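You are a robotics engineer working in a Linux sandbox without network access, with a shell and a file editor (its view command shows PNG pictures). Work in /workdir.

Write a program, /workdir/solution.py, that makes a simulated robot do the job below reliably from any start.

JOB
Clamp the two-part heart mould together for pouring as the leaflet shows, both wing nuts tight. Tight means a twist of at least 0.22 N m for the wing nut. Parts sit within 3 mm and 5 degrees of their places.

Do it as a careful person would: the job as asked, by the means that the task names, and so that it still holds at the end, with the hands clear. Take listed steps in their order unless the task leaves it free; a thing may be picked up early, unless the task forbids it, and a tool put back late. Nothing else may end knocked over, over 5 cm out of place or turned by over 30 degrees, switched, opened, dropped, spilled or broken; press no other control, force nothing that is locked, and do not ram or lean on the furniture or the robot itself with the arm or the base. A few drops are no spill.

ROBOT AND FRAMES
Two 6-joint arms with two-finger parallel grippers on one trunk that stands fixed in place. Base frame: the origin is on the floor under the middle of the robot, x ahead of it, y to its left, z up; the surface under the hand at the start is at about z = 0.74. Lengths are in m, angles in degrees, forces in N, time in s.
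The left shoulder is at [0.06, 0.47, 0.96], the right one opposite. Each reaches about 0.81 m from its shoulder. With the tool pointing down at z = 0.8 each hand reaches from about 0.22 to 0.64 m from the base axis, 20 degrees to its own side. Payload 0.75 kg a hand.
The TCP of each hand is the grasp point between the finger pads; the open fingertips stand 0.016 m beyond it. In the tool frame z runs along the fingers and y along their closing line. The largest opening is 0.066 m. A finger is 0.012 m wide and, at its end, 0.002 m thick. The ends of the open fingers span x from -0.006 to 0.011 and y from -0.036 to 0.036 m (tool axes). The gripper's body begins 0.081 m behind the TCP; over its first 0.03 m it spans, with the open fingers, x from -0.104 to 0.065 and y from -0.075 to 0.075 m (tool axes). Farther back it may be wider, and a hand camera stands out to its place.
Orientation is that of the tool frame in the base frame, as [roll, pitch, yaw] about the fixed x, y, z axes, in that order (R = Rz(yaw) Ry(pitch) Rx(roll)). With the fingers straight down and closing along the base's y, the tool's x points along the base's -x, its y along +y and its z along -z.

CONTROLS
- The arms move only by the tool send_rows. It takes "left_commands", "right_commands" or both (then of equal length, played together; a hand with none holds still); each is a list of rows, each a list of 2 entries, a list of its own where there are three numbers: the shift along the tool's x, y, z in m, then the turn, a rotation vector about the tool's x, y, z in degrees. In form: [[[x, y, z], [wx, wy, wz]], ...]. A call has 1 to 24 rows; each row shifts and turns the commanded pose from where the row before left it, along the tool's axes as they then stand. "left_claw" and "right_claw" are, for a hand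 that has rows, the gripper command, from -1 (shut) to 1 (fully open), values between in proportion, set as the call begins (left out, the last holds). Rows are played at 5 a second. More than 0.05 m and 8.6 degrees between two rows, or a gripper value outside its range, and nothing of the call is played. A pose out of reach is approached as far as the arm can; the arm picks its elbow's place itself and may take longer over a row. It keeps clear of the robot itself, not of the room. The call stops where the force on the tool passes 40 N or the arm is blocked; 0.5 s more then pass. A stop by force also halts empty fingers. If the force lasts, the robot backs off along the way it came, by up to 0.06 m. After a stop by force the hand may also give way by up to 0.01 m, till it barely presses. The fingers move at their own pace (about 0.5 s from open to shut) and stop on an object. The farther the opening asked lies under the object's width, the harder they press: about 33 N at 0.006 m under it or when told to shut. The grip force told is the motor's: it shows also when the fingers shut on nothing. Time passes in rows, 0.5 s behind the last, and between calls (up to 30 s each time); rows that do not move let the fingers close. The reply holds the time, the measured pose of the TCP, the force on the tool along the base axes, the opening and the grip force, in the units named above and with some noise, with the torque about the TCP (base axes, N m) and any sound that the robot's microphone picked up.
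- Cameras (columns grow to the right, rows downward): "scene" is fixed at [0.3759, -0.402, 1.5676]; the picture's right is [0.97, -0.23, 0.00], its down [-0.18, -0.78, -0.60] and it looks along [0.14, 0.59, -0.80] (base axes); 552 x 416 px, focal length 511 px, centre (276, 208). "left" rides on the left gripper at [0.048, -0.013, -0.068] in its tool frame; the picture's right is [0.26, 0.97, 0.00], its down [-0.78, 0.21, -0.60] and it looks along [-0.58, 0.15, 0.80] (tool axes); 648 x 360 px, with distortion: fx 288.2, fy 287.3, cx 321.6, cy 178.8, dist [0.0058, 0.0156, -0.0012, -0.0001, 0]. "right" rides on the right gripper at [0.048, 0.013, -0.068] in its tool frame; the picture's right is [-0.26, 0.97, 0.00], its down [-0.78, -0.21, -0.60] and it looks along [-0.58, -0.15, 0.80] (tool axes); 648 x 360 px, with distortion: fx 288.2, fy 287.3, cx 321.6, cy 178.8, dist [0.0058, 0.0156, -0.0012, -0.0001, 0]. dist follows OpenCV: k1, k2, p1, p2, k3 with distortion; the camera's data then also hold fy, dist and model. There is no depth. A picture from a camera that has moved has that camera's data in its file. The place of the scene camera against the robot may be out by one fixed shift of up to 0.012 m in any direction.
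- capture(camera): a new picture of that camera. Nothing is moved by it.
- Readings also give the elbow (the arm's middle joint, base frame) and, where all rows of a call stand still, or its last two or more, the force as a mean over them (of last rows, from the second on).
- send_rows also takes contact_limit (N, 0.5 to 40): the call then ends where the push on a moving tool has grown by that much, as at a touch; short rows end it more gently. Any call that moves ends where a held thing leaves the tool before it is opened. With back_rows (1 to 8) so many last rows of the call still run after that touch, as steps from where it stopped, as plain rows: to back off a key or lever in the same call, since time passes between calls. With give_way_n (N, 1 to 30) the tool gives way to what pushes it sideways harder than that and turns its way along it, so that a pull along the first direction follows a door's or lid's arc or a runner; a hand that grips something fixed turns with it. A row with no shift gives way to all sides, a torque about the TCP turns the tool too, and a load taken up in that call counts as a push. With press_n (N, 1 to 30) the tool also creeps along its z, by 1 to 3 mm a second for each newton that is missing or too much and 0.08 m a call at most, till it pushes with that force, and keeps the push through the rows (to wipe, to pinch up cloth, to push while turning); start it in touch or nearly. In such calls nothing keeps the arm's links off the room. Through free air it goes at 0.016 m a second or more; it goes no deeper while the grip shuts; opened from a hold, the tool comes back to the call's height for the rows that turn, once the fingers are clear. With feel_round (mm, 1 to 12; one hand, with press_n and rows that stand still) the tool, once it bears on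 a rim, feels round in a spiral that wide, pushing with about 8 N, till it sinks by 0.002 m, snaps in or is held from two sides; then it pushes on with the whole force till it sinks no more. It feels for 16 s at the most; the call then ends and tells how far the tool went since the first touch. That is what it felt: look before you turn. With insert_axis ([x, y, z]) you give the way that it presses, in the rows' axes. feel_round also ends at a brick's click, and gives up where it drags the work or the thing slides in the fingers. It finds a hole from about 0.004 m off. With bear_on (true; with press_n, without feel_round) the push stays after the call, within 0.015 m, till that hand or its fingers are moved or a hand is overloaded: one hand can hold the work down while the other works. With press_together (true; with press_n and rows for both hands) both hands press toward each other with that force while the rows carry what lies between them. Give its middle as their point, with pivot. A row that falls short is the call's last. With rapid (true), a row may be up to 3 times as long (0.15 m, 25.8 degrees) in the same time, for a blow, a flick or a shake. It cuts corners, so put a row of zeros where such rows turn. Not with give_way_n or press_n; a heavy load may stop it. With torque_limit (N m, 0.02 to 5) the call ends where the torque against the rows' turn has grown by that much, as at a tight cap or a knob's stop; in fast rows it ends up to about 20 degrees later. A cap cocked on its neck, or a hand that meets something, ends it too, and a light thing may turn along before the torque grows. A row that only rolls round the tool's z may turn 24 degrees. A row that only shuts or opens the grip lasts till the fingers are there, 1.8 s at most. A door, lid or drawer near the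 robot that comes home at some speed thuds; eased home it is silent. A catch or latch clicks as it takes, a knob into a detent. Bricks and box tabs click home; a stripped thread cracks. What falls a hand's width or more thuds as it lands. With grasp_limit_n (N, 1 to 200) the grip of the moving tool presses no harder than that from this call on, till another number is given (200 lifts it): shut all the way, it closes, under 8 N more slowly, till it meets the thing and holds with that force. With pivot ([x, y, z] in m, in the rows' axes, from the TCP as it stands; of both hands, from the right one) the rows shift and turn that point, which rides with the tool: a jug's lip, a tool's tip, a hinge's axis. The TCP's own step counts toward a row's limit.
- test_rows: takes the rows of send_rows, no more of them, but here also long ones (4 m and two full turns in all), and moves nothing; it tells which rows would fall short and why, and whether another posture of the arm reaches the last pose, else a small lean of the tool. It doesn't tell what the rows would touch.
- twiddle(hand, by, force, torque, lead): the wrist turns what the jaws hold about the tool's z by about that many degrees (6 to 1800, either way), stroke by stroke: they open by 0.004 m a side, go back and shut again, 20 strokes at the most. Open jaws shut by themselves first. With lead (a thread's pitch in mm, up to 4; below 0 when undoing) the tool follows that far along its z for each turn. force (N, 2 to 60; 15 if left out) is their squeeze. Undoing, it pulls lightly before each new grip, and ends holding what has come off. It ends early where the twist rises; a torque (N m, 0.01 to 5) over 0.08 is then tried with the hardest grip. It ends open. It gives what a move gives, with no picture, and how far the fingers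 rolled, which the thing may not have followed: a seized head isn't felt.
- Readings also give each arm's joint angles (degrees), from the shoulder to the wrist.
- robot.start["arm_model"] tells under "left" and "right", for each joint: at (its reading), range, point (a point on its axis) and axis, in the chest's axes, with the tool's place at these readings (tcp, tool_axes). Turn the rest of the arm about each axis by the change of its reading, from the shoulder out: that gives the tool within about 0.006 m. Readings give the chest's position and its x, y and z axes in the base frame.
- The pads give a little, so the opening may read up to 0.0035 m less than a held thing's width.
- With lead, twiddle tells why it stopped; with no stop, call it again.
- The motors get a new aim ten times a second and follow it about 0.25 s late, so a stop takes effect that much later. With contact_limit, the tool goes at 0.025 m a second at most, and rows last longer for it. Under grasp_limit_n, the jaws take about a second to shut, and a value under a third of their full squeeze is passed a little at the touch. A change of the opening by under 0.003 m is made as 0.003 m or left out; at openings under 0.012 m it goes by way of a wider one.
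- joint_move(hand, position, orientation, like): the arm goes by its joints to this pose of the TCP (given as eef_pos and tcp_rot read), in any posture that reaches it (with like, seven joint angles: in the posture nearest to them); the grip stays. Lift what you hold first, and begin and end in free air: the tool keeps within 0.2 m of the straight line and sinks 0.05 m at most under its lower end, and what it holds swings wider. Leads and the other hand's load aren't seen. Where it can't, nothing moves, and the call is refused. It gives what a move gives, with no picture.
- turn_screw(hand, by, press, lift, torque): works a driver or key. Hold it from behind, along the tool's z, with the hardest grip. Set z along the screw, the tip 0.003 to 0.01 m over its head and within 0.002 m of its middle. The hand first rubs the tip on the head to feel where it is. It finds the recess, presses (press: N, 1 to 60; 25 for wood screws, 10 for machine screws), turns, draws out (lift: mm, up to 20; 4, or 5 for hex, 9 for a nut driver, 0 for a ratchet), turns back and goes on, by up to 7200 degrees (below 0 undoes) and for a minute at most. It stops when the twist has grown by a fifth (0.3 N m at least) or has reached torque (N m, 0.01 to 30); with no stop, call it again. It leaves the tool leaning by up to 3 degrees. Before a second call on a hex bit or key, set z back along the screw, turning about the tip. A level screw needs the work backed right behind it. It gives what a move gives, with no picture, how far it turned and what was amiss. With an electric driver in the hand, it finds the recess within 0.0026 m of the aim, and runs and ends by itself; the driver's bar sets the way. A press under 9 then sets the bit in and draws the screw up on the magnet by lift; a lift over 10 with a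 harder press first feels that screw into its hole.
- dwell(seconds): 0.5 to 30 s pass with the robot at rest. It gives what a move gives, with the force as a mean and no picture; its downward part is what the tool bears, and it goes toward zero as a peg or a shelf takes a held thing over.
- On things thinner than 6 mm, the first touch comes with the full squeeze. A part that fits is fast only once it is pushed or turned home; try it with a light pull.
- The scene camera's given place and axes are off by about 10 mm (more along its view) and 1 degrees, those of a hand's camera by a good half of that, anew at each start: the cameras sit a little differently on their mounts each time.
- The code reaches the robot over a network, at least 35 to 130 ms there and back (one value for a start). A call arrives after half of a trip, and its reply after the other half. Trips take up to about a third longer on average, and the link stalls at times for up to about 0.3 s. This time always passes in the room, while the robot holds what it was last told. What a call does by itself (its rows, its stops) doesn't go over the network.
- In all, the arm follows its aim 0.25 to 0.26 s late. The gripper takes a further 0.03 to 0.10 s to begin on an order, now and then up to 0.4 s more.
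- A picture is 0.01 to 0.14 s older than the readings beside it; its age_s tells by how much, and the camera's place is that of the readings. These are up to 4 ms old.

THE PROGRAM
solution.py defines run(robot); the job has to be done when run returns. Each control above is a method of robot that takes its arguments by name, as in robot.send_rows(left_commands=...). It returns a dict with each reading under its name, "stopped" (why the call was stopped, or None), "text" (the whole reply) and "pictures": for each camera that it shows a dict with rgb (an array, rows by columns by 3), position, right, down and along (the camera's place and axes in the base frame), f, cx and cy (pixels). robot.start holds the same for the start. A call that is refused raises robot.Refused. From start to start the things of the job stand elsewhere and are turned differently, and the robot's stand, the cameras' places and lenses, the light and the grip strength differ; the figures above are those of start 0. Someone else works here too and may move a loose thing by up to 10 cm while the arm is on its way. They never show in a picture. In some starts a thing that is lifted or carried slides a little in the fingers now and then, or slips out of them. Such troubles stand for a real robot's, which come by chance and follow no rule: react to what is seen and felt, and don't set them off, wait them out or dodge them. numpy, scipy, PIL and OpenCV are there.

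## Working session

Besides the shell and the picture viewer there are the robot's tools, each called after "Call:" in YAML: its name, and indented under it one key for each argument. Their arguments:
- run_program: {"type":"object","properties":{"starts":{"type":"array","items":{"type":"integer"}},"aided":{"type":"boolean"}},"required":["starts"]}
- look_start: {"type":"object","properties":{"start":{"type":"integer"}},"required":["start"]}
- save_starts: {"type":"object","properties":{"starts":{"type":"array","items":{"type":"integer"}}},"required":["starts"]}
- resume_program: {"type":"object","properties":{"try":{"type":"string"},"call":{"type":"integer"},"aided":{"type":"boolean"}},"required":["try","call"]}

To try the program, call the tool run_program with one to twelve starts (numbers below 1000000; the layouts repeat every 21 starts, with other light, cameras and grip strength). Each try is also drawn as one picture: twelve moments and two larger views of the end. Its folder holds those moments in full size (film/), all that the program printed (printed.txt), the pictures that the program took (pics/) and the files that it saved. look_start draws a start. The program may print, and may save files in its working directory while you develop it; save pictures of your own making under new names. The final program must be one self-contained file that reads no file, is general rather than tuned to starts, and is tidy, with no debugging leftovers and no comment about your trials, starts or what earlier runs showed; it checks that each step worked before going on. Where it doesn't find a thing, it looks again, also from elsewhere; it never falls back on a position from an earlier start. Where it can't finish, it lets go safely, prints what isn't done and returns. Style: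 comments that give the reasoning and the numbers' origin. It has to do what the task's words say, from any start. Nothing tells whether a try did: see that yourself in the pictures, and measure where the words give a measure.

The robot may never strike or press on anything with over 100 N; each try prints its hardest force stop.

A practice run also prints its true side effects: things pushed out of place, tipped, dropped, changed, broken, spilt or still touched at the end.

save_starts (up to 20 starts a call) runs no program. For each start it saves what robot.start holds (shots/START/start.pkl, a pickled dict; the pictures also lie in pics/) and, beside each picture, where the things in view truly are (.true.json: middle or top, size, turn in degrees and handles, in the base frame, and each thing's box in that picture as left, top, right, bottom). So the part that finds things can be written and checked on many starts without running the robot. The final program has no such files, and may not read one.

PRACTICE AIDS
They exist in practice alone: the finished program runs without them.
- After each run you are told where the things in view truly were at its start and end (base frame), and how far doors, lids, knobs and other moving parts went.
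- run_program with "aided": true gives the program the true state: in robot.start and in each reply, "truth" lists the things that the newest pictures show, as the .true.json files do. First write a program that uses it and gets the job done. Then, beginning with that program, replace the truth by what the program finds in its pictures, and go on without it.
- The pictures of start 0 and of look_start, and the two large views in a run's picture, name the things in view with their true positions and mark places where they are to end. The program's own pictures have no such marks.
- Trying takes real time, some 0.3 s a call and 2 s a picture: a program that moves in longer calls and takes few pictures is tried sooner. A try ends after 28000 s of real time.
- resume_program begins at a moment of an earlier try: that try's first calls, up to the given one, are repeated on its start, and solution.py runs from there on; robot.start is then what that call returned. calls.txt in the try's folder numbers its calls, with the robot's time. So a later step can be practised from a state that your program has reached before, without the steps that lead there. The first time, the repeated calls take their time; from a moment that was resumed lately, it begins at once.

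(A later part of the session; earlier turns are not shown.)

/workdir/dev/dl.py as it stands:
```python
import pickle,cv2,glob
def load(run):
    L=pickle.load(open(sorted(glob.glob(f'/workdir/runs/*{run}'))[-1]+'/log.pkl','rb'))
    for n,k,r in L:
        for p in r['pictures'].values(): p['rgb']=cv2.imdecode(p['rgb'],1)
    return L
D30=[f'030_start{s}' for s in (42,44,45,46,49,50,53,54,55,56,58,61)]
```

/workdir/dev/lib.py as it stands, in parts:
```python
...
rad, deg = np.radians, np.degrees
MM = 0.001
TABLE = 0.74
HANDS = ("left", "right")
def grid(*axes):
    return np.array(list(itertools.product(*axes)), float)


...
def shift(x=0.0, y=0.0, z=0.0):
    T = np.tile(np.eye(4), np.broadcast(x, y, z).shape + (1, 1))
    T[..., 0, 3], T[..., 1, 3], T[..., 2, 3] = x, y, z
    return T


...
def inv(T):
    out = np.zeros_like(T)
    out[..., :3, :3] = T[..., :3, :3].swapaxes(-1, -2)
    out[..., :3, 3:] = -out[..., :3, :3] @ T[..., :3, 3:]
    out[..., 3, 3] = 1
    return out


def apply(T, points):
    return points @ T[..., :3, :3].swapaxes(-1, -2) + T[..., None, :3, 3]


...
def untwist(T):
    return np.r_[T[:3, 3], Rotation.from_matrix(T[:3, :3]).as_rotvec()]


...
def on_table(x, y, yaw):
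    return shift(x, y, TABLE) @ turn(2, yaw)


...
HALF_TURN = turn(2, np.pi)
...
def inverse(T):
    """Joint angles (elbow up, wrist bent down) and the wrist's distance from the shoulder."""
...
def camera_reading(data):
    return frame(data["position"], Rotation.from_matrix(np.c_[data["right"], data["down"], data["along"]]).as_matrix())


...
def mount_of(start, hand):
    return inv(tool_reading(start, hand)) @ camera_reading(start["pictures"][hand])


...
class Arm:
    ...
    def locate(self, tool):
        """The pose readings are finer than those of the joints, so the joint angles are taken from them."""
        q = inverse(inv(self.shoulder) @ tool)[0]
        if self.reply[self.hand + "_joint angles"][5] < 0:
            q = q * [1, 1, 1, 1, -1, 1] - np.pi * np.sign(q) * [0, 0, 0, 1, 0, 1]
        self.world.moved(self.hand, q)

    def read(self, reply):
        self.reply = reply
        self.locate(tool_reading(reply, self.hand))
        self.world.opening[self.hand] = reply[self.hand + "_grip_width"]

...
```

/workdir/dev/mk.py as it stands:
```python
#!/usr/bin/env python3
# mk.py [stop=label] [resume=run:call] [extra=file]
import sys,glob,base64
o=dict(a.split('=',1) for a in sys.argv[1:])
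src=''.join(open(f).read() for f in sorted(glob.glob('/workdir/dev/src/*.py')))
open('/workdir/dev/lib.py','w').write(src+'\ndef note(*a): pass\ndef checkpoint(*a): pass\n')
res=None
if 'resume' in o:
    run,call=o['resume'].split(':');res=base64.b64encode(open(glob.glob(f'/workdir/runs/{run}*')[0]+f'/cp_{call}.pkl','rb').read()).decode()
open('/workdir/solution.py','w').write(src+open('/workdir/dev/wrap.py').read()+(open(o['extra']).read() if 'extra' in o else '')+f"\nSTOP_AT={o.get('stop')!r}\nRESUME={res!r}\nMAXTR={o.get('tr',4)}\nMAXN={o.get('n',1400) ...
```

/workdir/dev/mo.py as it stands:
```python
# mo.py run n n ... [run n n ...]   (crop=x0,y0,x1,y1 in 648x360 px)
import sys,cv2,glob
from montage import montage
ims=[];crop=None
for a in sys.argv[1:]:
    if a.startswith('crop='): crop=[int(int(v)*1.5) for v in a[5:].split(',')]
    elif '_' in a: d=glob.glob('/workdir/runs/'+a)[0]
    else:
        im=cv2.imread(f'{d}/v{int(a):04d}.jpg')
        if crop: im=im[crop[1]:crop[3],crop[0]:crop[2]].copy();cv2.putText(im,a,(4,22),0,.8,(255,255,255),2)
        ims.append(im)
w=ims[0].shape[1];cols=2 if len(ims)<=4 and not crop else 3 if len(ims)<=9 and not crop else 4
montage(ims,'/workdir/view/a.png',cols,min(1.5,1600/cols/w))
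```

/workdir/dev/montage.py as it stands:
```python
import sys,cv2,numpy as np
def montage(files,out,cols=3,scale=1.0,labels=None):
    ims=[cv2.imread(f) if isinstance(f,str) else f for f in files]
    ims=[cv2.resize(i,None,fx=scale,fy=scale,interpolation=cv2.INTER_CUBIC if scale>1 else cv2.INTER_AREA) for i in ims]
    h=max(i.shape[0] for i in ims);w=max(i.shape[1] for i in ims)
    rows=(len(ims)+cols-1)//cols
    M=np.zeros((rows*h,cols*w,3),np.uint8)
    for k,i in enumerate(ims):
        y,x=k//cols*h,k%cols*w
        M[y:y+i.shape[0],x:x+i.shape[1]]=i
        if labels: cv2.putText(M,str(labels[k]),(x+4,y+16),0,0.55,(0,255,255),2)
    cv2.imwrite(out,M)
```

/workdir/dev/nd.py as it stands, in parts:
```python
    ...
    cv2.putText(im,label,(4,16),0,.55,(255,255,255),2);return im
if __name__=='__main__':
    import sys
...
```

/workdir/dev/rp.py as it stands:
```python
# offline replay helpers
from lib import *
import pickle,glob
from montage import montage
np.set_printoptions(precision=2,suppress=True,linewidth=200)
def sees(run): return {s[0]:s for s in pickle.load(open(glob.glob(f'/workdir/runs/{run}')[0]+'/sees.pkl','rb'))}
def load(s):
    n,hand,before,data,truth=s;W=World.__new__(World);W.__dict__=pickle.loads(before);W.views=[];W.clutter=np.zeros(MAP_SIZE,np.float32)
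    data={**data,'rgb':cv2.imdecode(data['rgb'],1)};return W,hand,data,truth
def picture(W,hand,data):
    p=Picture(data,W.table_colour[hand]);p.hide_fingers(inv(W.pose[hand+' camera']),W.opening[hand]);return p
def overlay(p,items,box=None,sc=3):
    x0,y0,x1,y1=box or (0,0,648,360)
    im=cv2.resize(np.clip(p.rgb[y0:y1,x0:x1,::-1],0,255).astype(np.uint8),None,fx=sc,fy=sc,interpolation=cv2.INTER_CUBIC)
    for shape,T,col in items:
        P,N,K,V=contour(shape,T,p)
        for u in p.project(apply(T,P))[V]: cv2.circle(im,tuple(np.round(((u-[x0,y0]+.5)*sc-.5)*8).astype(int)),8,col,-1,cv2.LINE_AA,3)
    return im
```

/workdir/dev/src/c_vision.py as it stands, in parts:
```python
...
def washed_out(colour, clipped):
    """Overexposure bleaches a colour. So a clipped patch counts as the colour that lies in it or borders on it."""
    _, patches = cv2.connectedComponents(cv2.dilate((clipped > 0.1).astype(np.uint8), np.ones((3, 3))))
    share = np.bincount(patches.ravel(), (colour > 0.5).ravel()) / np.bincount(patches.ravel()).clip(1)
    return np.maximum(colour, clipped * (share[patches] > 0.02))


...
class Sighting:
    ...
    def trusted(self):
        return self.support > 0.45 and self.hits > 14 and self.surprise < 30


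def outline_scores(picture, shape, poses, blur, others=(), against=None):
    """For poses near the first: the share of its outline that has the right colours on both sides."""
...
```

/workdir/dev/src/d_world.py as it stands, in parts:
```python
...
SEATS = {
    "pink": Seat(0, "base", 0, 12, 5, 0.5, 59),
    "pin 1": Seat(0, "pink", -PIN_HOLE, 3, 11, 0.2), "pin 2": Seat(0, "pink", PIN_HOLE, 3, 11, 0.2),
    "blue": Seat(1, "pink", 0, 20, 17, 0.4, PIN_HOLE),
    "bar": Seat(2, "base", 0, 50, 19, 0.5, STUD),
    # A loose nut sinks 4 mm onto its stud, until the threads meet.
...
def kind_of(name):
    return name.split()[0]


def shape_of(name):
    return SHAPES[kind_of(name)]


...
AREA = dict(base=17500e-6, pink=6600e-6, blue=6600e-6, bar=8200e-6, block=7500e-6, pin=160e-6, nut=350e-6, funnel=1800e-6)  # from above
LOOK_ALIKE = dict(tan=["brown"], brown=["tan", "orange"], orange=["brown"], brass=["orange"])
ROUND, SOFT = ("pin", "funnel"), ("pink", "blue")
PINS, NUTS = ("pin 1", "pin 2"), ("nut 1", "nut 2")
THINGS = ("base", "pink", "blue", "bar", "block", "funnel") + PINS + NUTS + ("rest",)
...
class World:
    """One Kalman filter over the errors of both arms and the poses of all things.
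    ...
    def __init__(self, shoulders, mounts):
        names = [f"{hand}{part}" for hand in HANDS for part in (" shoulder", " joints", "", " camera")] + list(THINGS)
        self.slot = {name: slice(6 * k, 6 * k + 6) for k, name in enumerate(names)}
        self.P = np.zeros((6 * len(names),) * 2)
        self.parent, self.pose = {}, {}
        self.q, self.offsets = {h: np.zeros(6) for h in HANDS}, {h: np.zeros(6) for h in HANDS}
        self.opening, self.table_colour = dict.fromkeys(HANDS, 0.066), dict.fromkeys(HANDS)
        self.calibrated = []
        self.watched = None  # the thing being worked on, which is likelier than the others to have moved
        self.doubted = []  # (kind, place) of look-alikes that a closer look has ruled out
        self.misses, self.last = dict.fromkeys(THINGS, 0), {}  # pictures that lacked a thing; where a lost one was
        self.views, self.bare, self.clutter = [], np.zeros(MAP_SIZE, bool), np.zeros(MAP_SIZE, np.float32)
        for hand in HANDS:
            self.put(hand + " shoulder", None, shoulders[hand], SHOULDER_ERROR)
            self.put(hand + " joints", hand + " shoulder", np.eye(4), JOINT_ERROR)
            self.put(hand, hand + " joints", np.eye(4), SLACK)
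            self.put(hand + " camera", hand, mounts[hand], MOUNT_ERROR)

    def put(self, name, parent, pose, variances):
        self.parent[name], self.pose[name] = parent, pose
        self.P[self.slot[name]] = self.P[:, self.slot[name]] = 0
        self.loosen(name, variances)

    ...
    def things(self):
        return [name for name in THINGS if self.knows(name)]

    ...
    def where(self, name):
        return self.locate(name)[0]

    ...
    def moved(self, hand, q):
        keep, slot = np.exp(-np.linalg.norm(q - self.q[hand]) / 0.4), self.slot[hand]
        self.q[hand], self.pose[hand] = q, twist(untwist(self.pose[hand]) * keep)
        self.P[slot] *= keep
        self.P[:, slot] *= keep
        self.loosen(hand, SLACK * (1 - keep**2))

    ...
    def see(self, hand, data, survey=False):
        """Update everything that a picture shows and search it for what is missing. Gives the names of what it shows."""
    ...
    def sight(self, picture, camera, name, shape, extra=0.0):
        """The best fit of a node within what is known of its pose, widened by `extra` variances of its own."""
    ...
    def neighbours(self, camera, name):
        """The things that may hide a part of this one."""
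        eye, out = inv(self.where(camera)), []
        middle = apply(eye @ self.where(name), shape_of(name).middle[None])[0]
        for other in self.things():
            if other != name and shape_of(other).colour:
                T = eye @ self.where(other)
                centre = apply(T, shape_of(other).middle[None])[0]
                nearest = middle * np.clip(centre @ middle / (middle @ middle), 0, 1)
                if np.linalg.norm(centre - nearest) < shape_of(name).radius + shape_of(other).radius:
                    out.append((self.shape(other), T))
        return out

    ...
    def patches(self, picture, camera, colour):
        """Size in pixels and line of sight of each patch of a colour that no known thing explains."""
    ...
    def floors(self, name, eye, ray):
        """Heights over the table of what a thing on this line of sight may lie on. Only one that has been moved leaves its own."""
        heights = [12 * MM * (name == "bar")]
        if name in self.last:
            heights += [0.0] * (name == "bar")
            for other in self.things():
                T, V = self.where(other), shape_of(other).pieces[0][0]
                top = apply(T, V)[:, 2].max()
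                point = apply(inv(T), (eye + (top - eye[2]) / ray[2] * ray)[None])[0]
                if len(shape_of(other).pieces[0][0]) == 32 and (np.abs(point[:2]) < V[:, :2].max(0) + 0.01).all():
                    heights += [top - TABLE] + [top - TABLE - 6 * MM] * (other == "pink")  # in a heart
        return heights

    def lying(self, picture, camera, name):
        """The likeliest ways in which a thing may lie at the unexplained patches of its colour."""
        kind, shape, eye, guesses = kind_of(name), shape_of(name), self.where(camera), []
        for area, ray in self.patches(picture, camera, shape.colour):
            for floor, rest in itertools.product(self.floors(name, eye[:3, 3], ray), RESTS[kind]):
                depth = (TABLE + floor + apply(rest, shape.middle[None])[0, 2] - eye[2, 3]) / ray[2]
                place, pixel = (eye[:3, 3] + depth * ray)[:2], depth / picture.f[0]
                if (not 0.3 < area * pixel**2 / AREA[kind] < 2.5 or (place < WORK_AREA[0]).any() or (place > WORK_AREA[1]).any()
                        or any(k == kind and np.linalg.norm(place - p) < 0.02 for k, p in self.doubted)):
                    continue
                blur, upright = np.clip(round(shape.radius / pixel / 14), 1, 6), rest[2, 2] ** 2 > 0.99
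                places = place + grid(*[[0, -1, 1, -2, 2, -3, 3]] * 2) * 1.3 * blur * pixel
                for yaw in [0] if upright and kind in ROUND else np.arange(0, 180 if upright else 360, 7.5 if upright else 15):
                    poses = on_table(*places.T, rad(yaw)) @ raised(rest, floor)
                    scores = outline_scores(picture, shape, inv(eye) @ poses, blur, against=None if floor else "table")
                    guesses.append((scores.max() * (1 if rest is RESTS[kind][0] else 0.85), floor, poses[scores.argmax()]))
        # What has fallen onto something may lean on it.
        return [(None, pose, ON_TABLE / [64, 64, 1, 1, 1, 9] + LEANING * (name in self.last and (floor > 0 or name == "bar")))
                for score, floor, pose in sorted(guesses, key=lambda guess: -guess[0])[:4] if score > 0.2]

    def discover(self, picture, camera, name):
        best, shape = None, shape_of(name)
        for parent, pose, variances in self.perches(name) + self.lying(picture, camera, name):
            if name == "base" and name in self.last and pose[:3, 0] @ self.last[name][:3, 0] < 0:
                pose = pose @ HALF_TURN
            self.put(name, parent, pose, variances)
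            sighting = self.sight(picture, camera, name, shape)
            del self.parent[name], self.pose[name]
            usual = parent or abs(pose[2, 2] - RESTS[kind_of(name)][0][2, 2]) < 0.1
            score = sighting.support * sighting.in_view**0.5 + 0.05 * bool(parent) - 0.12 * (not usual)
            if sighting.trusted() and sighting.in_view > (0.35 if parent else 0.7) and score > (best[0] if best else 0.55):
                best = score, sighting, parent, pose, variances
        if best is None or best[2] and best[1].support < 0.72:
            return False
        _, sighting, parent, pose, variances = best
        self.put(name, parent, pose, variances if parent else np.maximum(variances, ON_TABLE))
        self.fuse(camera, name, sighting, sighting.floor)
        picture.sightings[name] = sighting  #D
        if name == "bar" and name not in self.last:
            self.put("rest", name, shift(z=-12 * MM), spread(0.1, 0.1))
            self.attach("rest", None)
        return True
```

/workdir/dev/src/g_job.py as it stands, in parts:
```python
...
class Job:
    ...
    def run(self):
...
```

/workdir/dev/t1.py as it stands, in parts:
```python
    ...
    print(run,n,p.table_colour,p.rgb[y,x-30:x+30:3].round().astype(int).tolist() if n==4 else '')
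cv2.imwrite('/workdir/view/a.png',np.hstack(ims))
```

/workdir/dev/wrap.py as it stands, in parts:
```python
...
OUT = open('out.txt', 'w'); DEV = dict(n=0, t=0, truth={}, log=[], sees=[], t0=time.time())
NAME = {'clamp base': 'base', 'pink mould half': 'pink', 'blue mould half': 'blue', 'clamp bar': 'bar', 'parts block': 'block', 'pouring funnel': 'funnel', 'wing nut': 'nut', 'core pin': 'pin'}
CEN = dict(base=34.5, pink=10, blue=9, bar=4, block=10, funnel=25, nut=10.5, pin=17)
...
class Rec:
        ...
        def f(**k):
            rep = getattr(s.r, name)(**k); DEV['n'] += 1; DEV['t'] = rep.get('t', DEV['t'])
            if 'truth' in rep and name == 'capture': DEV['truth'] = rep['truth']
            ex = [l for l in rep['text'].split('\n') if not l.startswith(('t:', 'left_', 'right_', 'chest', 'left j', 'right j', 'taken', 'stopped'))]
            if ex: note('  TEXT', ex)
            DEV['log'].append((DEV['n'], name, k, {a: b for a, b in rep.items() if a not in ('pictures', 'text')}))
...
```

```bash
cd /workdir/dev; python3 - <<'E'
p='src/d_world.py';s=open(p).read()
s=s.replace('''            for other in self.things():
                T, V = self.where(other), shape_of(other).pieces[0][0]''','''            for other in filter(self.knows, SLABS):
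                T, V = self.where(other), shape_of(other).pieces[0][0]''')
s=s.replace('''if len(shape_of(other).pieces[0][0]) == 32 and (np.abs''','''if (np.abs''')
s=s.replace('''ROUND, SOFT = ("pin", "funnel"), ("pink", "blue")''','''ROUND, SOFT, SLABS = ("pin", "funnel"), ("pink", "blue"), ("base", "pink", "blue", "bar", "block")''')
s=s.replace('''            if name == "base" and name in self.last and pose[:3, 0] @ self.last[name][:3, 0] < 0:
                pose = pose @ HALF_TURN
''','''            if name in SLABS and name in self.last and (self.where(parent) @ pose)[:3, 0] @ self.last[name][:3, 0] < 0:
                pose = pose @ HALF_TURN  # so that what sits on it stays at the same end
''')
open(p,'w').write(s)
E
./mk.py; cat > tv.py <<'E'
# offline replay of the survey data
import sys,time,pickle
from rp import *
import dl
NAME={'clamp base':'base','pink mould half':'pink','blue mould half':'blue','clamp bar':'bar','parts block':'block','pouring funnel':'funnel','wing nut':'nut','core pin':'pin'}
SH={'left':shift(.06,.47,.96),'right':shift(.06,-.47,.96)}
CEN=dict(base=34.5,pink=10,blue=9,bar=4,block=10,funnel=25,nut=10.5,pin=17)
def draw(pic,sc=1.0,label=''):
    im=cv2.resize(np.clip(pic.rgb[...,::-1]*(.6+.4*pic.clear[...,None]),0,255).astype(np.uint8),None,fx=sc,fy=sc,interpolation=cv2.INTER_CUBIC)
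    for n,s in pic.sightings.items():
        if s.count:
            for u,m in zip(*s.marks): cv2.circle(im,tuple(np.round(((u+.5)*sc-.5)*8).astype(int)),6,(0,255,0) if m>.5 else (0,0,255),-1,cv2.LINE_AA,3)
            u=s.marks[0].mean(0)*sc;cv2.putText(im,f'{n} {s.support:.2f}',(int(u[0])-20,int(u[1])-15),0,.45,(0,255,255) if s.trusted() else (0,0,255),1)
    cv2.putText(im,label,(4,14),0,.5,(255,255,255),1);return im
def errs(W,truth):
    out={}
    for n in W.things():
        k=kind_of(n)
        if k=='rest': continue
        T=W.where(n);c=apply(T,np.array([[0,0,CEN[k]*MM]]))[0]
        C=[t for t in truth if NAME.get(t['name'])==k]
        if not C: continue
        t=min(C,key=lambda t:np.linalg.norm(c-t['centre']));yaw=deg(np.arctan2(T[1,0],T[0,0]))
        per=360 if k in('nut',) else 180
        out[n]=np.r_[(c-t['centre'])*1e3,0 if k in ROUND else (yaw-t['yaw']+per/2)%per-per/2,deg(np.arccos(min(T[2,2],1)))-t['tilt']]
    return out
def frames(run):
    if run.startswith('030'):
        L=dl.load(run);S=L[0][2];mounts={h:mount_of(S,h) for h in HANDS};out=[];truth=[]
        for n,kw,r in L[1:]:
            truth+=r.get('truth',[])
            if 't' in r: last=r
            for h in HANDS:
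                if h in r['pictures']:
                    p=r['pictures'][h];q=inverse(inv(SH[h])@camera_reading(p)@inv(mounts[h]))[0]
                    if last[h+'_joint angles'][5]<0: q[3]-=np.pi*np.sign(q[3]);q[4]*=-1;q[5]-=np.pi*np.sign(q[5])
                    out.append((h,q,p))
        return World(SH,mounts),out[:6],truth
    S=list(sees(run).values())[:6];out=[];truth=[]
    for s in S: W,h,d,t=load(s);out.append((h,W.q[h],d));truth+=t
    return World(SH,{h:load(S[0])[0].pose[h+' camera'] for h in HANDS}),out,truth
def replay(run,show=False):
    W,F,truth=frames(run);ims=[];t0=time.time()
    for k,(h,q,p) in enumerate(F):
        W.moved(h,q);W.see(h,p);ims.append(draw(W.picture,1,str(k)))
    e=errs(W,truth);m=np.median(np.array(list(e.values())),0)*[1,1,0,0,0];e={n:v-m for n,v in e.items()}
    print(run,f'{(time.time()-t0)/6:.1f}s/pic','missing',[n for n in THINGS[:-1] if n not in e],'max',np.abs(np.array(list(e.values()))).max(0),{n:v for n,v in e.items() if np.abs(v).max()>3},flush=True)
    if show: montage(ims,'/workdir/view/a.png',3,.85)
if __name__=='__main__':
    if len(sys.argv)==2: replay(sys.argv[1],True)
    else:
        for r in sys.argv[1:] or dl.D30+[f'032_start{s}' for s in (5,6,9,10)]: replay(r)
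E
OMP_NUM_THREADS=1 python3 tv.py
```

```text
030_start42 0.4s/pic missing [] max [0.48 1.02 0.45 0.59 0.15] {}
030_start44 0.4s/pic missing [] max [1.65 2.24 0.47 1.78 0.14] {}
030_start45 0.4s/pic missing ['funnel'] max [6.08 3.61 0.4  1.96 0.59] {'base': array([-1.72, -3.39,  0.4 ,  1.96,  0.59]), 'pink': array([-6.08, -3.61, -0.06,  0.72,  0.03]), 'blue': array([-5.17, -0.3 , -0.05,  0.97,  0.01])}
030_start46 0.4s/pic missing [] max [4.55 2.28 0.34 1.08 0.12] {'pink': array([ 4.23,  1.74, -0.02, -0.76,  0.01]), 'blue': array([ 4.55,  0.55,  0.11, -0.9 ,  0.01])}
030_start49 0.3s/pic missing [] max [2.24 0.83 0.43 0.71 0.24] {}
030_start50 0.4s/pic missing [] max [1.3  0.72 0.4  0.69 0.12] {}
030_start53 0.4s/pic missing [] max [2.05 1.91 0.35 0.94 0.14] {}
030_start54 0.4s/pic missing [] max [1.21 0.88 0.39 0.54 0.17] {}
030_start55 0.5s/pic missing [] max [1.58 0.61 0.43 1.   0.28] {}
030_start56 0.4s/pic missing [] max [2.31 1.25 0.36 1.63 0.14] {}
030_start58 0.5s/pic missing [] max [1.92 3.43 0.43 1.95 0.28] {'pink': array([ 0.04,  3.32, -0.04, -0.37,  0.02]), 'blue': array([ 1.92,  3.43,  0.06, -0.15,  0.07])}
030_start61 0.4s/pic missing [] max [3.   2.3  0.36 0.93 0.21] {'blue': array([ 3.  ,  1.74,  0.06, -0.  ,  0.03])}
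032_start5 0.5s/pic missing ['blue'] max [2.15 2.66 0.46 1.35 0.17] {}
032_start6 0.4s/pic missing ['funnel'] max [0.96 1.03 0.44 0.45 0.14] {}
032_start9 0.4s/pic missing [] max [1.04 1.49 0.48 0.56 0.09] {}
032_start10 0.4s/pic missing [] max [0.55 0.99 0.37 0.53 0.15] {}
```

```bash
cd /workdir/dev; cat > t1.py <<'E'
from tv import *
for run,k,name in [('032_start6',2,'funnel'),('032_start5',4,'blue'),('032_start5',5,'blue'),('030_start45',1,'funnel'),('030_start45',2,'funnel')]:
    W,F,truth=frames(run)
    for h,q,p in F[:k+1]: W.moved(h,q);W.see(h,p)
    pic=W.picture;cam=h+' camera'
    print(run,k,[(a,r.round(2)) for a,r in W.patches(pic,cam,shape_of(name).colour)],[t['centre'] for t in truth if NAME.get(t['name'])==name][:1])
    for parent,pose,var in W.lying(pic,cam,name):
        W.put(name,None,pose,var);s=W.sight(pic,cam,name,shape_of(name));del W.parent[name],W.pose[name]
        print('  ',pose[:3,3]*1e3,pose[2,2].round(2),round(s.support,2),s.count,round(s.in_view,2),round(s.surprise))
    if name=='blue':
        m=np.dstack([pic.colours['blue'],pic.colours['table'],pic.colours['pink']])*255
        cv2.imwrite(f'/tmp/b{k}.png',np.vstack([pic.rgb[...,::-1].clip(0,255),m]).astype(np.uint8))
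cv2.imwrite('/workdir/view/a.png',np.hstack([cv2.imread(f'/tmp/b{k}.png') for k in (4,5)]))
E
OMP_NUM_THREADS=1 python3 t1.py
```

```text
032_start6 2 [(np.int32(26), array([ 0.64,  0.59, -1.02])), (np.int32(3106), array([ 0.61, -0.12, -0.83])), (np.int32(891), array([ 0.77, -0.27, -0.72])), (np.int32(1087), array([ 0.99,  0.03, -0.71]))] [[0.651, -0.238, 0.765]]
   [ 704.5  -251.39  745.01] 0.42 0.39 101 1.0 1
   [ 705.42 -240.3   745.01] 0.42 0.46 101 1.0 0
   [ 704.5  -231.24  745.01] 0.42 0.4 96 1.0 0
032_start5 4 [(np.int32(44), array([ 0.1 ,  0.1 , -1.11])), (np.int32(124), array([ 0.06,  0.  , -1.1 ])), (np.int32(43), array([ 0.01, -0.1 , -1.08])), (np.int32(163), array([ 0.69, -0.5 , -0.69]))] [[0.446, 0.295, 0.749]]
032_start5 5 [(np.int32(82), array([ 0.26,  0.34, -0.92])), (np.int32(51), array([ 0.33,  0.46, -0.85])), (np.int32(159), array([ 1.  , -0.08, -0.72]))] [[0.446, 0.295, 0.749]]
030_start45 1 [(np.int32(1040), array([-0.03, -0.02, -1.15])), (np.int32(3814), array([ 0.28,  0.07, -1.  ])), (np.int32(32), array([ 0.29,  0.13, -0.98])), (np.int32(564), array([ 0.76,  0.35, -0.71])), (np.int32(212), array([ 0.7 ,  0.68, -0.61]))] [[0.409, -0.296, 0.765]]
   [ 408.73 -291.35  740.  ] 1.0 0.98 67 0.44 0
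   [ 408.25 -289.18  790.  ] -1.0 0.74 43 0.5 0
030_start45 2 [(np.int32(556), array([ 0.26, -0.5 , -0.87])), (np.int32(204), array([ 0.46, -0.27, -0.86])), (np.int32(90), array([ 0.54, -0.21, -0.85])), (np.int32(22), array([ 0.4 , -0.45, -0.84])), (np.int32(470), array([ 0.5 , -0.39, -0.82])), (np.int32(1532), array([ 1.01, -0.08, -0.71]))] [[0.409, -0.296, 0.765]]
   [ 410.99 -288.84  740.  ] 1.0 0.96 55 0.46 0
   [ 454.61 -319.5   745.01] 0.42 0.46 65 0.52 1
   [ 457.33 -309.58  745.01] 0.42 0.49 72 0.55 0
   [ 458.25 -299.19  745.01] 0.42 0.35 71 0.53 1
```

View /workdir/view/a.png

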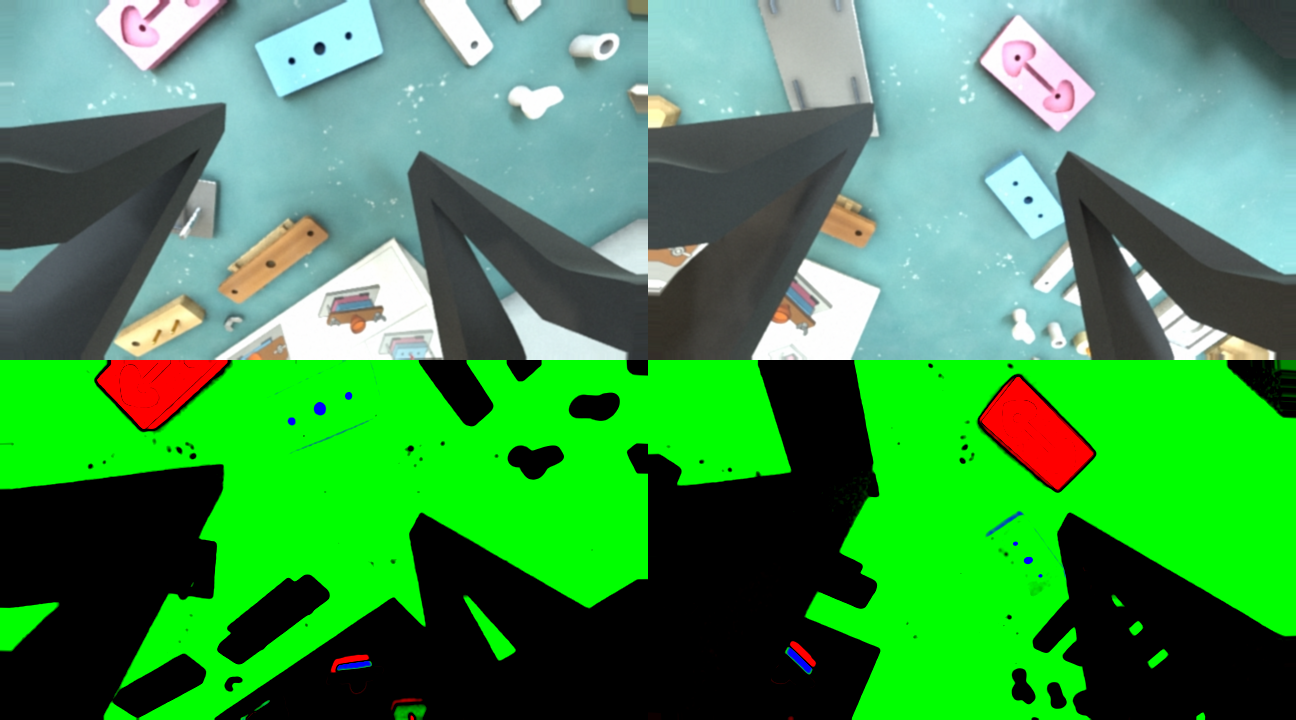

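```bash
cd /workdir/dev; python3 - <<'E'
p='src/c_vision.py';s=open(p).read()
s=s.replace('''np.uint8), np.ones((3, 3))))
    share =''','''np.uint8), np.ones((7, 7))))
    share =''').replace("share[patches] > 0.02","share[patches] > 0.008")
open(p,'w').write(s)
E
./mk.py; cat > t1.py <<'E'
from tv import *
for run,k,name in [('032_start6',2,'funnel')]:
    W,F,truth=frames(run)
    for h,q,p in F[:k+1]: W.moved(h,q);W.see(h,p)
    pic=W.picture;cam=h+' camera';eye=W.where(cam);sh=shape_of(name)
    for area,ray in W.patches(pic,cam,'orange')[-1:]:
        depth=(TABLE+.03-eye[2,3])/ray[2];place=(eye[:3,3]+depth*ray)[:2];pixel=depth/pic.f[0];print(place,pixel,area*pixel**2/AREA[name],sh.radius/pixel/14)
        for blur in (1,2,3):
            places=place+grid(*[np.arange(-6,7)]*2)*1.3*blur*pixel
            poses=on_table(*places.T,0)
            sc=outline_scores(pic,sh,inv(eye)@poses,blur,against='table');print(blur,sc.max(),places[sc.argmax()]-place)
    cv2.imwrite('/workdir/view/a.png',overlay(pic,[(sh,inv(eye)@poses[sc.argmax()],(0,255,0))],(320,240,430,340),5))
E
OMP_NUM_THREADS=1 python3 t1.py
```

```text
[ 0.76 -0.11] 0.0015146736431539947 1.3854637770019358 1.478477758574154
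1 0.011459006 [-0.01  0.01]
2 0.045153238 [-0.02  0.  ]
3 0.055981576 [-0.02  0.01]
```

```bash
cd /workdir/dev; sed -i "s/\[-1:\]:/[-2:-1]:/" t1.py; OMP_NUM_THREADS=1 python3 t1.py
```

```text
[ 0.66 -0.24] 0.0015004366674371081 1.1143985455299386 1.4925063759783999
1 0.23259711 [-0.01  0.01]
2 0.6476245 [-0.01  0.  ]
3 0.7314219 [-0.01  0.01]
```

```bash
cd /workdir/dev; sed -i 's|np.clip(round(shape.radius / pixel / 14), 1, 6), rest|np.clip(round(AREA[kind] ** 0.5 / pixel / 13), 1, 6), rest|' src/d_world.py; ./mk.py; OMP_NUM_THREADS=1 python3 tv.py | cut -c1-110; sed -n '/===== pink/,/===== pin 1/p' ../runs/032_start6/out.txt | cut -c1-220 | head -70
```

```text
030_start42 0.5s/pic missing [] max [0.55 0.76 0.42 0.46 0.17] {}
030_start44 0.5s/pic missing [] max [1.29 2.24 0.48 1.88 0.07] {}
030_start45 0.4s/pic missing ['funnel'] max [6.16 3.57 0.4  1.98 0.6 ] {'base': array([-1.74, -3.35,  0.4 ,  1
030_start46 0.4s/pic missing [] max [4.56 2.31 0.35 1.09 0.12] {'pink': array([ 4.22,  1.77, -0.03, -0.76,  0.
030_start49 0.3s/pic missing [] max [1.89 1.04 0.38 0.74 0.19] {}
030_start50 0.5s/pic missing [] max [1.17 0.72 0.39 0.71 0.12] {}
030_start53 0.5s/pic missing [] max [1.86 1.73 0.35 0.99 0.13] {}
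030_start54 0.4s/pic missing [] max [1.25 1.13 0.36 1.1  0.14] {}
030_start55 0.5s/pic missing [] max [1.44 0.66 0.43 1.02 0.28] {}
030_start56 0.4s/pic missing [] max [2.3  1.24 0.36 1.62 0.14] {}
030_start58 0.5s/pic missing [] max [2.74 3.95 0.42 2.11 0.31] {'pink': array([ 0.57,  3.95, -0.04, -0.48,  0.
030_start61 0.4s/pic missing [] max [3.07 2.25 0.38 0.96 0.2 ] {'blue': array([ 3.07,  1.71,  0.05, -0.01,  0.
032_start5 0.5s/pic missing [] max [3.82 2.45 0.45 1.3  0.17] {'blue': array([ 3.82,  0.62, -0.  , -0.82,  0.0
032_start6 0.5s/pic missing [] max [1.   1.07 0.45 0.44 0.13] {}
032_start9 0.3s/pic missing [] max [0.96 1.44 0.49 0.6  0.09] {}
032_start10 0.3s/pic missing [] max [0.56 1.03 0.37 0.53 0.15] {}
  35 ===== pink t=44.2 real=57
  35 route pink left 2.4 False [ 7.  0. 23.] 15.0
  35 travel 1 0.012
  36 travel 1 0.012
  39   see l base:0.85/138[-4.   1.1  0.2 -0.5  0.2] blue!:0.33/78
  39 travel 1 0.012
  42   see l pink:0.99/155[-4.4 -1.   0.1  0.   0. ]
  42 travel 1 0.012
  45   see l pink:0.98/162[-4.4 -1.   0.1 -0.   0. ]
  46   advance [(-0.2, -0.1, -0.5)]
  46   align [0.1]
  49   advance [(2.5, -0.6, 9.4), (1.4, 0.4, 3.3), (-0.5, 0.6, -0.2)]
  49   align [0.7]
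  50 width 0.0534
  54   see l pink^:0.97/140[-4.1 -1.5  0.6  0.1  0.1]
  54 destination [ 0.41 -0.01  0.75] True
  54 travel 2 0.012
  58   see l pink^:0.96/140[-4.3 -0.9  0.8  0.5  0.1]
  62   advance [(0.1, -0.3, 46.8), (-0.0, -0.1, 26.5), (0.2, -0.0, 5.7), (0.4, -0.1, -0.2)]
  64   see l base:0.49/62[-3.7  0.9  0.2 -0.5  0.2] pink^:0.80/140[-4.6 -0.7  0.  -0.1  0.1]
  66   advance [(-0.4, -0.8, 1.7), (0.1, -1.1, -1.1)]
  70   align [1.1, 0.9, 0.9, 0.8, 0.6]
  72   advance [(0.2, -0.6, 4.5), (0.3, -0.7, 4.2)]
  73   feel [-0.37  0.34] [ 0.06 -0.52  4.06]
  74   feel [ 0.06 -0.7 ] [ 1.21 -2.12  4.52]
  75   feel [0.53 0.69] [ 0.13 -1.74  3.63]
  76   feel [-0.98 -0.17] [-1.08 -0.39  3.99]
  77   feel [ 0.94 -0.6 ] [-0.91 -0.46  3.93]
  78   feel [-0.32  1.18] [-0.9  -0.66  3.93]
  79   feel [-0.61 -1.17] [-0.66 -1.33  4.33]
  80   feel [1.33 0.49] [ 0.3  -1.72  3.74]
  81   feel [-1.39  0.57] [-0.43 -1.    3.9 ]
  82   feel [ 0.67 -1.43] [-0.22 -1.05  3.78]
  83   feel [0.5  1.58] [-0.48 -0.49  3.89]
  84   feel [-1.5  -0.87] [-0.75 -0.48  4.06]
  85   feel [ 1.76 -0.39] [-0.28 -0.9   3.83]
  87   upset pink
  87   see l base:0.91/77[-4.   0.7  0.1 -0.4  0.2] pink^:0.92/142[-4.1 -0.7  1.2  0.   0. ]
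  87 left 3.8 proud 7.9
  90   advance [(0.8, 0.1, -2.0)]
  92   see l base:0.92/75[-4.1  0.7  0.1 -0.4  0.1] pink^:0.96/142[-4.6  0.2  1.2 -0.1  0.2]
  94   advance [(2.6, -2.8, 3.1), (-0.2, -0.3, 0.1)]
  94   align [0.4]
  95   advance [(0.7, -0.6, 7.6)]
  96   feel [-0.37  0.34] [-0.42  0.43  6.86]
  97   feel [ 0.06 -0.7 ] [ 0.01 -0.27  7.02]
  98   feel [0.53 0.69] [-0.88  0.55  5.72]
  99   advance [(1.0, -1.7, 5.5)]
 100   feel [-0.98 -0.17] [-2.6  -1.58  4.39]
 101   advance [(-1.2, -2.7, 3.8)]
 102   feel [ 0.94 -0.6 ] [-1.12 -2.76  3.96]
 103   feel [-0.32  1.18] [-1.99 -1.34  4.28]
 104   feel [-0.61 -1.17] [-1.96 -1.31  4.44]
 105   feel [1.33 0.49] [-1.35 -1.86  4.55]
 106   feel [-1.39  0.57] [-2.14 -0.53  4.52]
 107   feel [ 0.67 -1.43] [-0.62 -1.27  4.71]
 108   feel [0.5  1.58] [-0.27 -1.33  4.86]
 109   feel [-1.5  -0.87] [-1.01 -1.22  5.16]
 110   feel [ 1.76 -0.39] [ 0.78 -1.65  5.26]
 112   upset pink
 112   see l base:0.90/75[-4.1  0.6  0.1 -0.4  0.1] pink^:0.96/141[-4.6 -0.5  1.8 -0.1  0. ]
 112 left 5.3 proud 8.3
 115   advance [(0.4, 0.5, -1.2)]
 117   see l base:0.92/74[-4.2  0.6  0.1 -0.4  0.1] pink^:0.91/140[-4.3 -0.5  1.1 -0.4  0.3]
 118   advance [(2.1, -1.9, 0.9)]
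 123   align [2.8, 1.2, 1.1, 1.0, 1.2, 0.5]
 124   advance [(1.2, -1.2, 8.1)]
 125   feel [-0.37  0.34] [-0.68  0.4   6.58]
 127   advance [(-0.2, -0.2, 5.6), (-0.1, -0.6, 5.1)]
 128   feel [ 0.06 -0.7 ] [ 0.02 -1.    4.88]
```

```bash
cd /workdir/dev; python3 mo.py 032_start6 64 87 92 112; cat > t1.py <<'E'
from rp import *
S=sees('032_start6')
for n in sorted(S):
    if 39<=n<=190:
        W,hand,data,truth=load(S[n]);W.see(hand,data)
        print(n,[(t['name'][:5],t['centre'],t['yaw'],t['tilt'],t['foot_top_z']) for t in truth if t['name'] in('clamp base','pink mould half')],(untwist(inv(W.where('base')@SEATS['pink'].pose)@W.where('pink'))/[MM,MM,MM,*rad([1,1,1])]).round(1))
E
OMP_NUM_THREADS=1 python3 t1.py;  sed -n '/===== pink/,/===== pin 1/p' ../runs/032_start6/out.txt | cut -c1-220 | tail -42
```

```text
39 [('clamp', [0.408, -0.009, 0.774], -117.0, 0, [0.74, 0.809]), ('pink ', [0.388, 0.301, 0.75], 177.0, 0, [0.74, 0.76])] [263.9 160.3 -11.1   0.   -0.2 -65.5]
42 [('clamp', [0.408, -0.009, 0.774], -117.0, 0, [0.74, 0.809]), ('pink ', [0.388, 0.301, 0.75], 177.0, 0, [0.74, 0.76])] [263.9 160.3 -11.    0.1  -0.2 -65.5]
45 [('clamp', [0.408, -0.009, 0.774], -117.0, 0, [0.74, 0.809]), ('pink ', [0.388, 0.301, 0.75], 177.0, 0, [0.74, 0.76])] [263.9 160.3 -11.    0.1  -0.2 -65.5]
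54 [('clamp', [0.408, -0.009, 0.774], -117.0, 0, [0.74, 0.809]), ('pink ', [0.388, 0.301, 0.784], 177.0, 0, [0.774, 0.794])] [263.5 159.8  23.5   0.1  -0.3 -65.4]
58 [('clamp', [0.408, -0.009, 0.774], -117.0, 0, [0.74, 0.809]), ('pink ', [0.409, -0.006, 0.842], -118.0, 0, [0.832, 0.853])] [ 1.1  0.3 81.1  0.  -0.2 -0. ]
64 [('clamp', [0.408, -0.009, 0.774], -117.0, 0, [0.74, 0.809]), ('pink ', [0.41, -0.006, 0.775], -117.0, 0, [0.764, 0.785])] [ 1.8 -0.4 13.3 -0.1 -0.1  0.4]
87 [('clamp', [0.408, -0.009, 0.774], -117.0, 0, [0.74, 0.809]), ('pink ', [0.409, -0.007, 0.765], -118.0, 3, [0.752, 0.778])] [ 1.5 -0.4  4.6  0.1 -3.2 -0.5]
92 [('clamp', [0.408, -0.009, 0.774], -117.0, 0, [0.74, 0.809]), ('pink ', [0.41, -0.007, 0.773], -117.0, 0, [0.763, 0.783])] [ 2.1 -0.6 12.6  0.1 -0.   0.3]
112 [('clamp', [0.408, -0.009, 0.774], -117.0, 0, [0.74, 0.809]), ('pink ', [0.41, -0.008, 0.765], -117.0, 3, [0.752, 0.779])] [ 1.1 -1.6  5.2 -1.  -3.   0.2]
117 [('clamp', [0.408, -0.009, 0.774], -117.0, 0, [0.74, 0.809]), ('pink ', [0.409, -0.006, 0.773], -117.0, 0, [0.762, 0.783])] [ 2.   0.1 12.5  0.2  0.1  0. ]
141 [('clamp', [0.408, -0.009, 0.774], -117.0, 0, [0.74, 0.809]), ('pink ', [0.409, -0.007, 0.765], -117.0, 3, [0.752, 0.778])] [ 1.4  0.   4.8  0.1 -3.  -0. ]
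148 [('clamp', [0.408, -0.009, 0.774], -117.0, 0, [0.74, 0.809]), ('pink ', [0.408, -0.007, 0.841], -117.0, 0, [0.831, 0.851])] [ 0.5  0.8 80.7 -0.1  0.2  0.2]
154 [('clamp', [0.408, -0.009, 0.774], -117.0, 0, [0.74, 0.809]), ('pink ', [0.408, -0.008, 0.773], -117.0, 0, [0.763, 0.784])] [ 0.1  0.6 13.2 -0.   0.4  0.2]
180 [('clamp', [0.408, -0.009, 0.774], -117.0, 0, [0.74, 0.809]), ('pink ', [0.408, -0.009, 0.762], -118.0, 0, [0.752, 0.772])] [-0.9  0.4  1.7  0.   0.7 -0.2]
186 [('clamp', [0.408, -0.009, 0.774], -117.0, 0, [0.74, 0.809]), ('pink ', [0.408, -0.009, 0.762], -118.0, 0, [0.752, 0.772])] [-0.1  0.5  0.3 -0.   0.1 -0.2]
 128   feel [ 0.06 -0.7 ] [ 0.02 -1.    4.88]
 129   feel [0.53 0.69] [-0.1  -1.    4.68]
 130   feel [-0.98 -0.17] [-0.54 -0.8   4.71]
 131   feel [ 0.94 -0.6 ] [-0.43 -0.9   4.7 ]
 132   feel [-0.32  1.18] [-0.79 -0.24  4.9 ]
 133   feel [-0.61 -1.17] [-0.7  -0.62  4.88]
 134   feel [1.33 0.49] [-0.46 -0.95  4.61]
 135   feel [-1.39  0.57] [-0.6  -0.93  4.82]
 136   feel [ 0.67 -1.43] [-0.6  -0.88  4.69]
 137   feel [0.5  1.58] [-0.6  -0.98  4.69]
 138   feel [-1.5  -0.87] [-1.09 -0.43  4.86]
 139   feel [ 1.76 -0.39] [-0.73 -0.94  4.61]
 141   upset pink
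 141   see l base:0.91/67[-4.2  0.6  0.1 -0.4  0.1] pink^:0.95/141[-4.8 -0.6  1.4 -0.4 -0.2]
 141 left 4.6 proud 7.8
 143 TROUBLE pink does not go in
 145 destination [ 0.4  -0.01  0.75] True
 145 travel 1 0.012
 148   see l pink^:0.92/140[-4.6 -0.4  1.3 -0.1  0.4]
 152   advance [(-0.0, -0.2, 46.4), (-0.2, -0.5, 25.8), (-0.0, -0.9, 5.5), (-0.1, -0.6, -0.2)]
 154   see l base:0.90/70[-4.2  0.6  0.1 -0.4  0.1] pink^:0.95/140[-4.6  0.   1.8 -0.2  0.6]
 155   advance [(0.1, -1.3, 1.4)]
 161   align [1.3, 1.7, 1.1, 0.8, 0.9, 1.2]
 165   advance [(0.5, -1.2, 6.9), (-0.5, -0.7, 3.4), (-0.2, -1.6, 2.3), (0.4, -2.0, 2.0)]
 166   feel [-0.37  0.34] [-0.42 -1.4   2.17]
 167   feel [ 0.06 -0.7 ] [-0.41 -1.35  2.03]
 168   feel [0.53 0.69] [-0.28 -1.36  2.02]
 169   feel [-0.98 -0.17] [-0.3  -1.36  2.03]
 170   feel [ 0.94 -0.6 ] [-0.31 -1.36  2.04]
 171   feel [-0.32  1.18] [-0.64 -1.19  2.11]
 172   feel [-0.61 -1.17] [-1.06 -0.8   2.33]
 173   feel [1.33 0.49] [-0.84 -0.96  2.09]
 174   feel [-1.39  0.57] [-0.93 -0.87  2.18]
 175   feel [ 0.67 -1.43] [-0.93 -1.06  2.08]
 176   feel [0.5  1.58] [-0.81 -1.16  2.07]
 177   feel [-1.5  -0.87] [-1.05 -1.06  2.24]
 178   feel [ 1.76 -0.39] [-0.85 -1.26  2.04]
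 180   see l base:0.92/45[-4.3  0.6  0.1 -0.4  0.1] pink^:0.90/141[-5.   0.   1.2  0.4  0.8]
 180 left 2.0 proud 2.4
 186   see l base:0.81/124[-4.3  0.6  0.1 -0.4  0.1] pink:0.89/155[-4.8  0.7 -0.1  0.4  0.2]
 186 placed? pink True [-0.12  0.45  0.27 -0.01  0.08 -0.25]
 186 ===== pin 1 t=167.7 real=278
```

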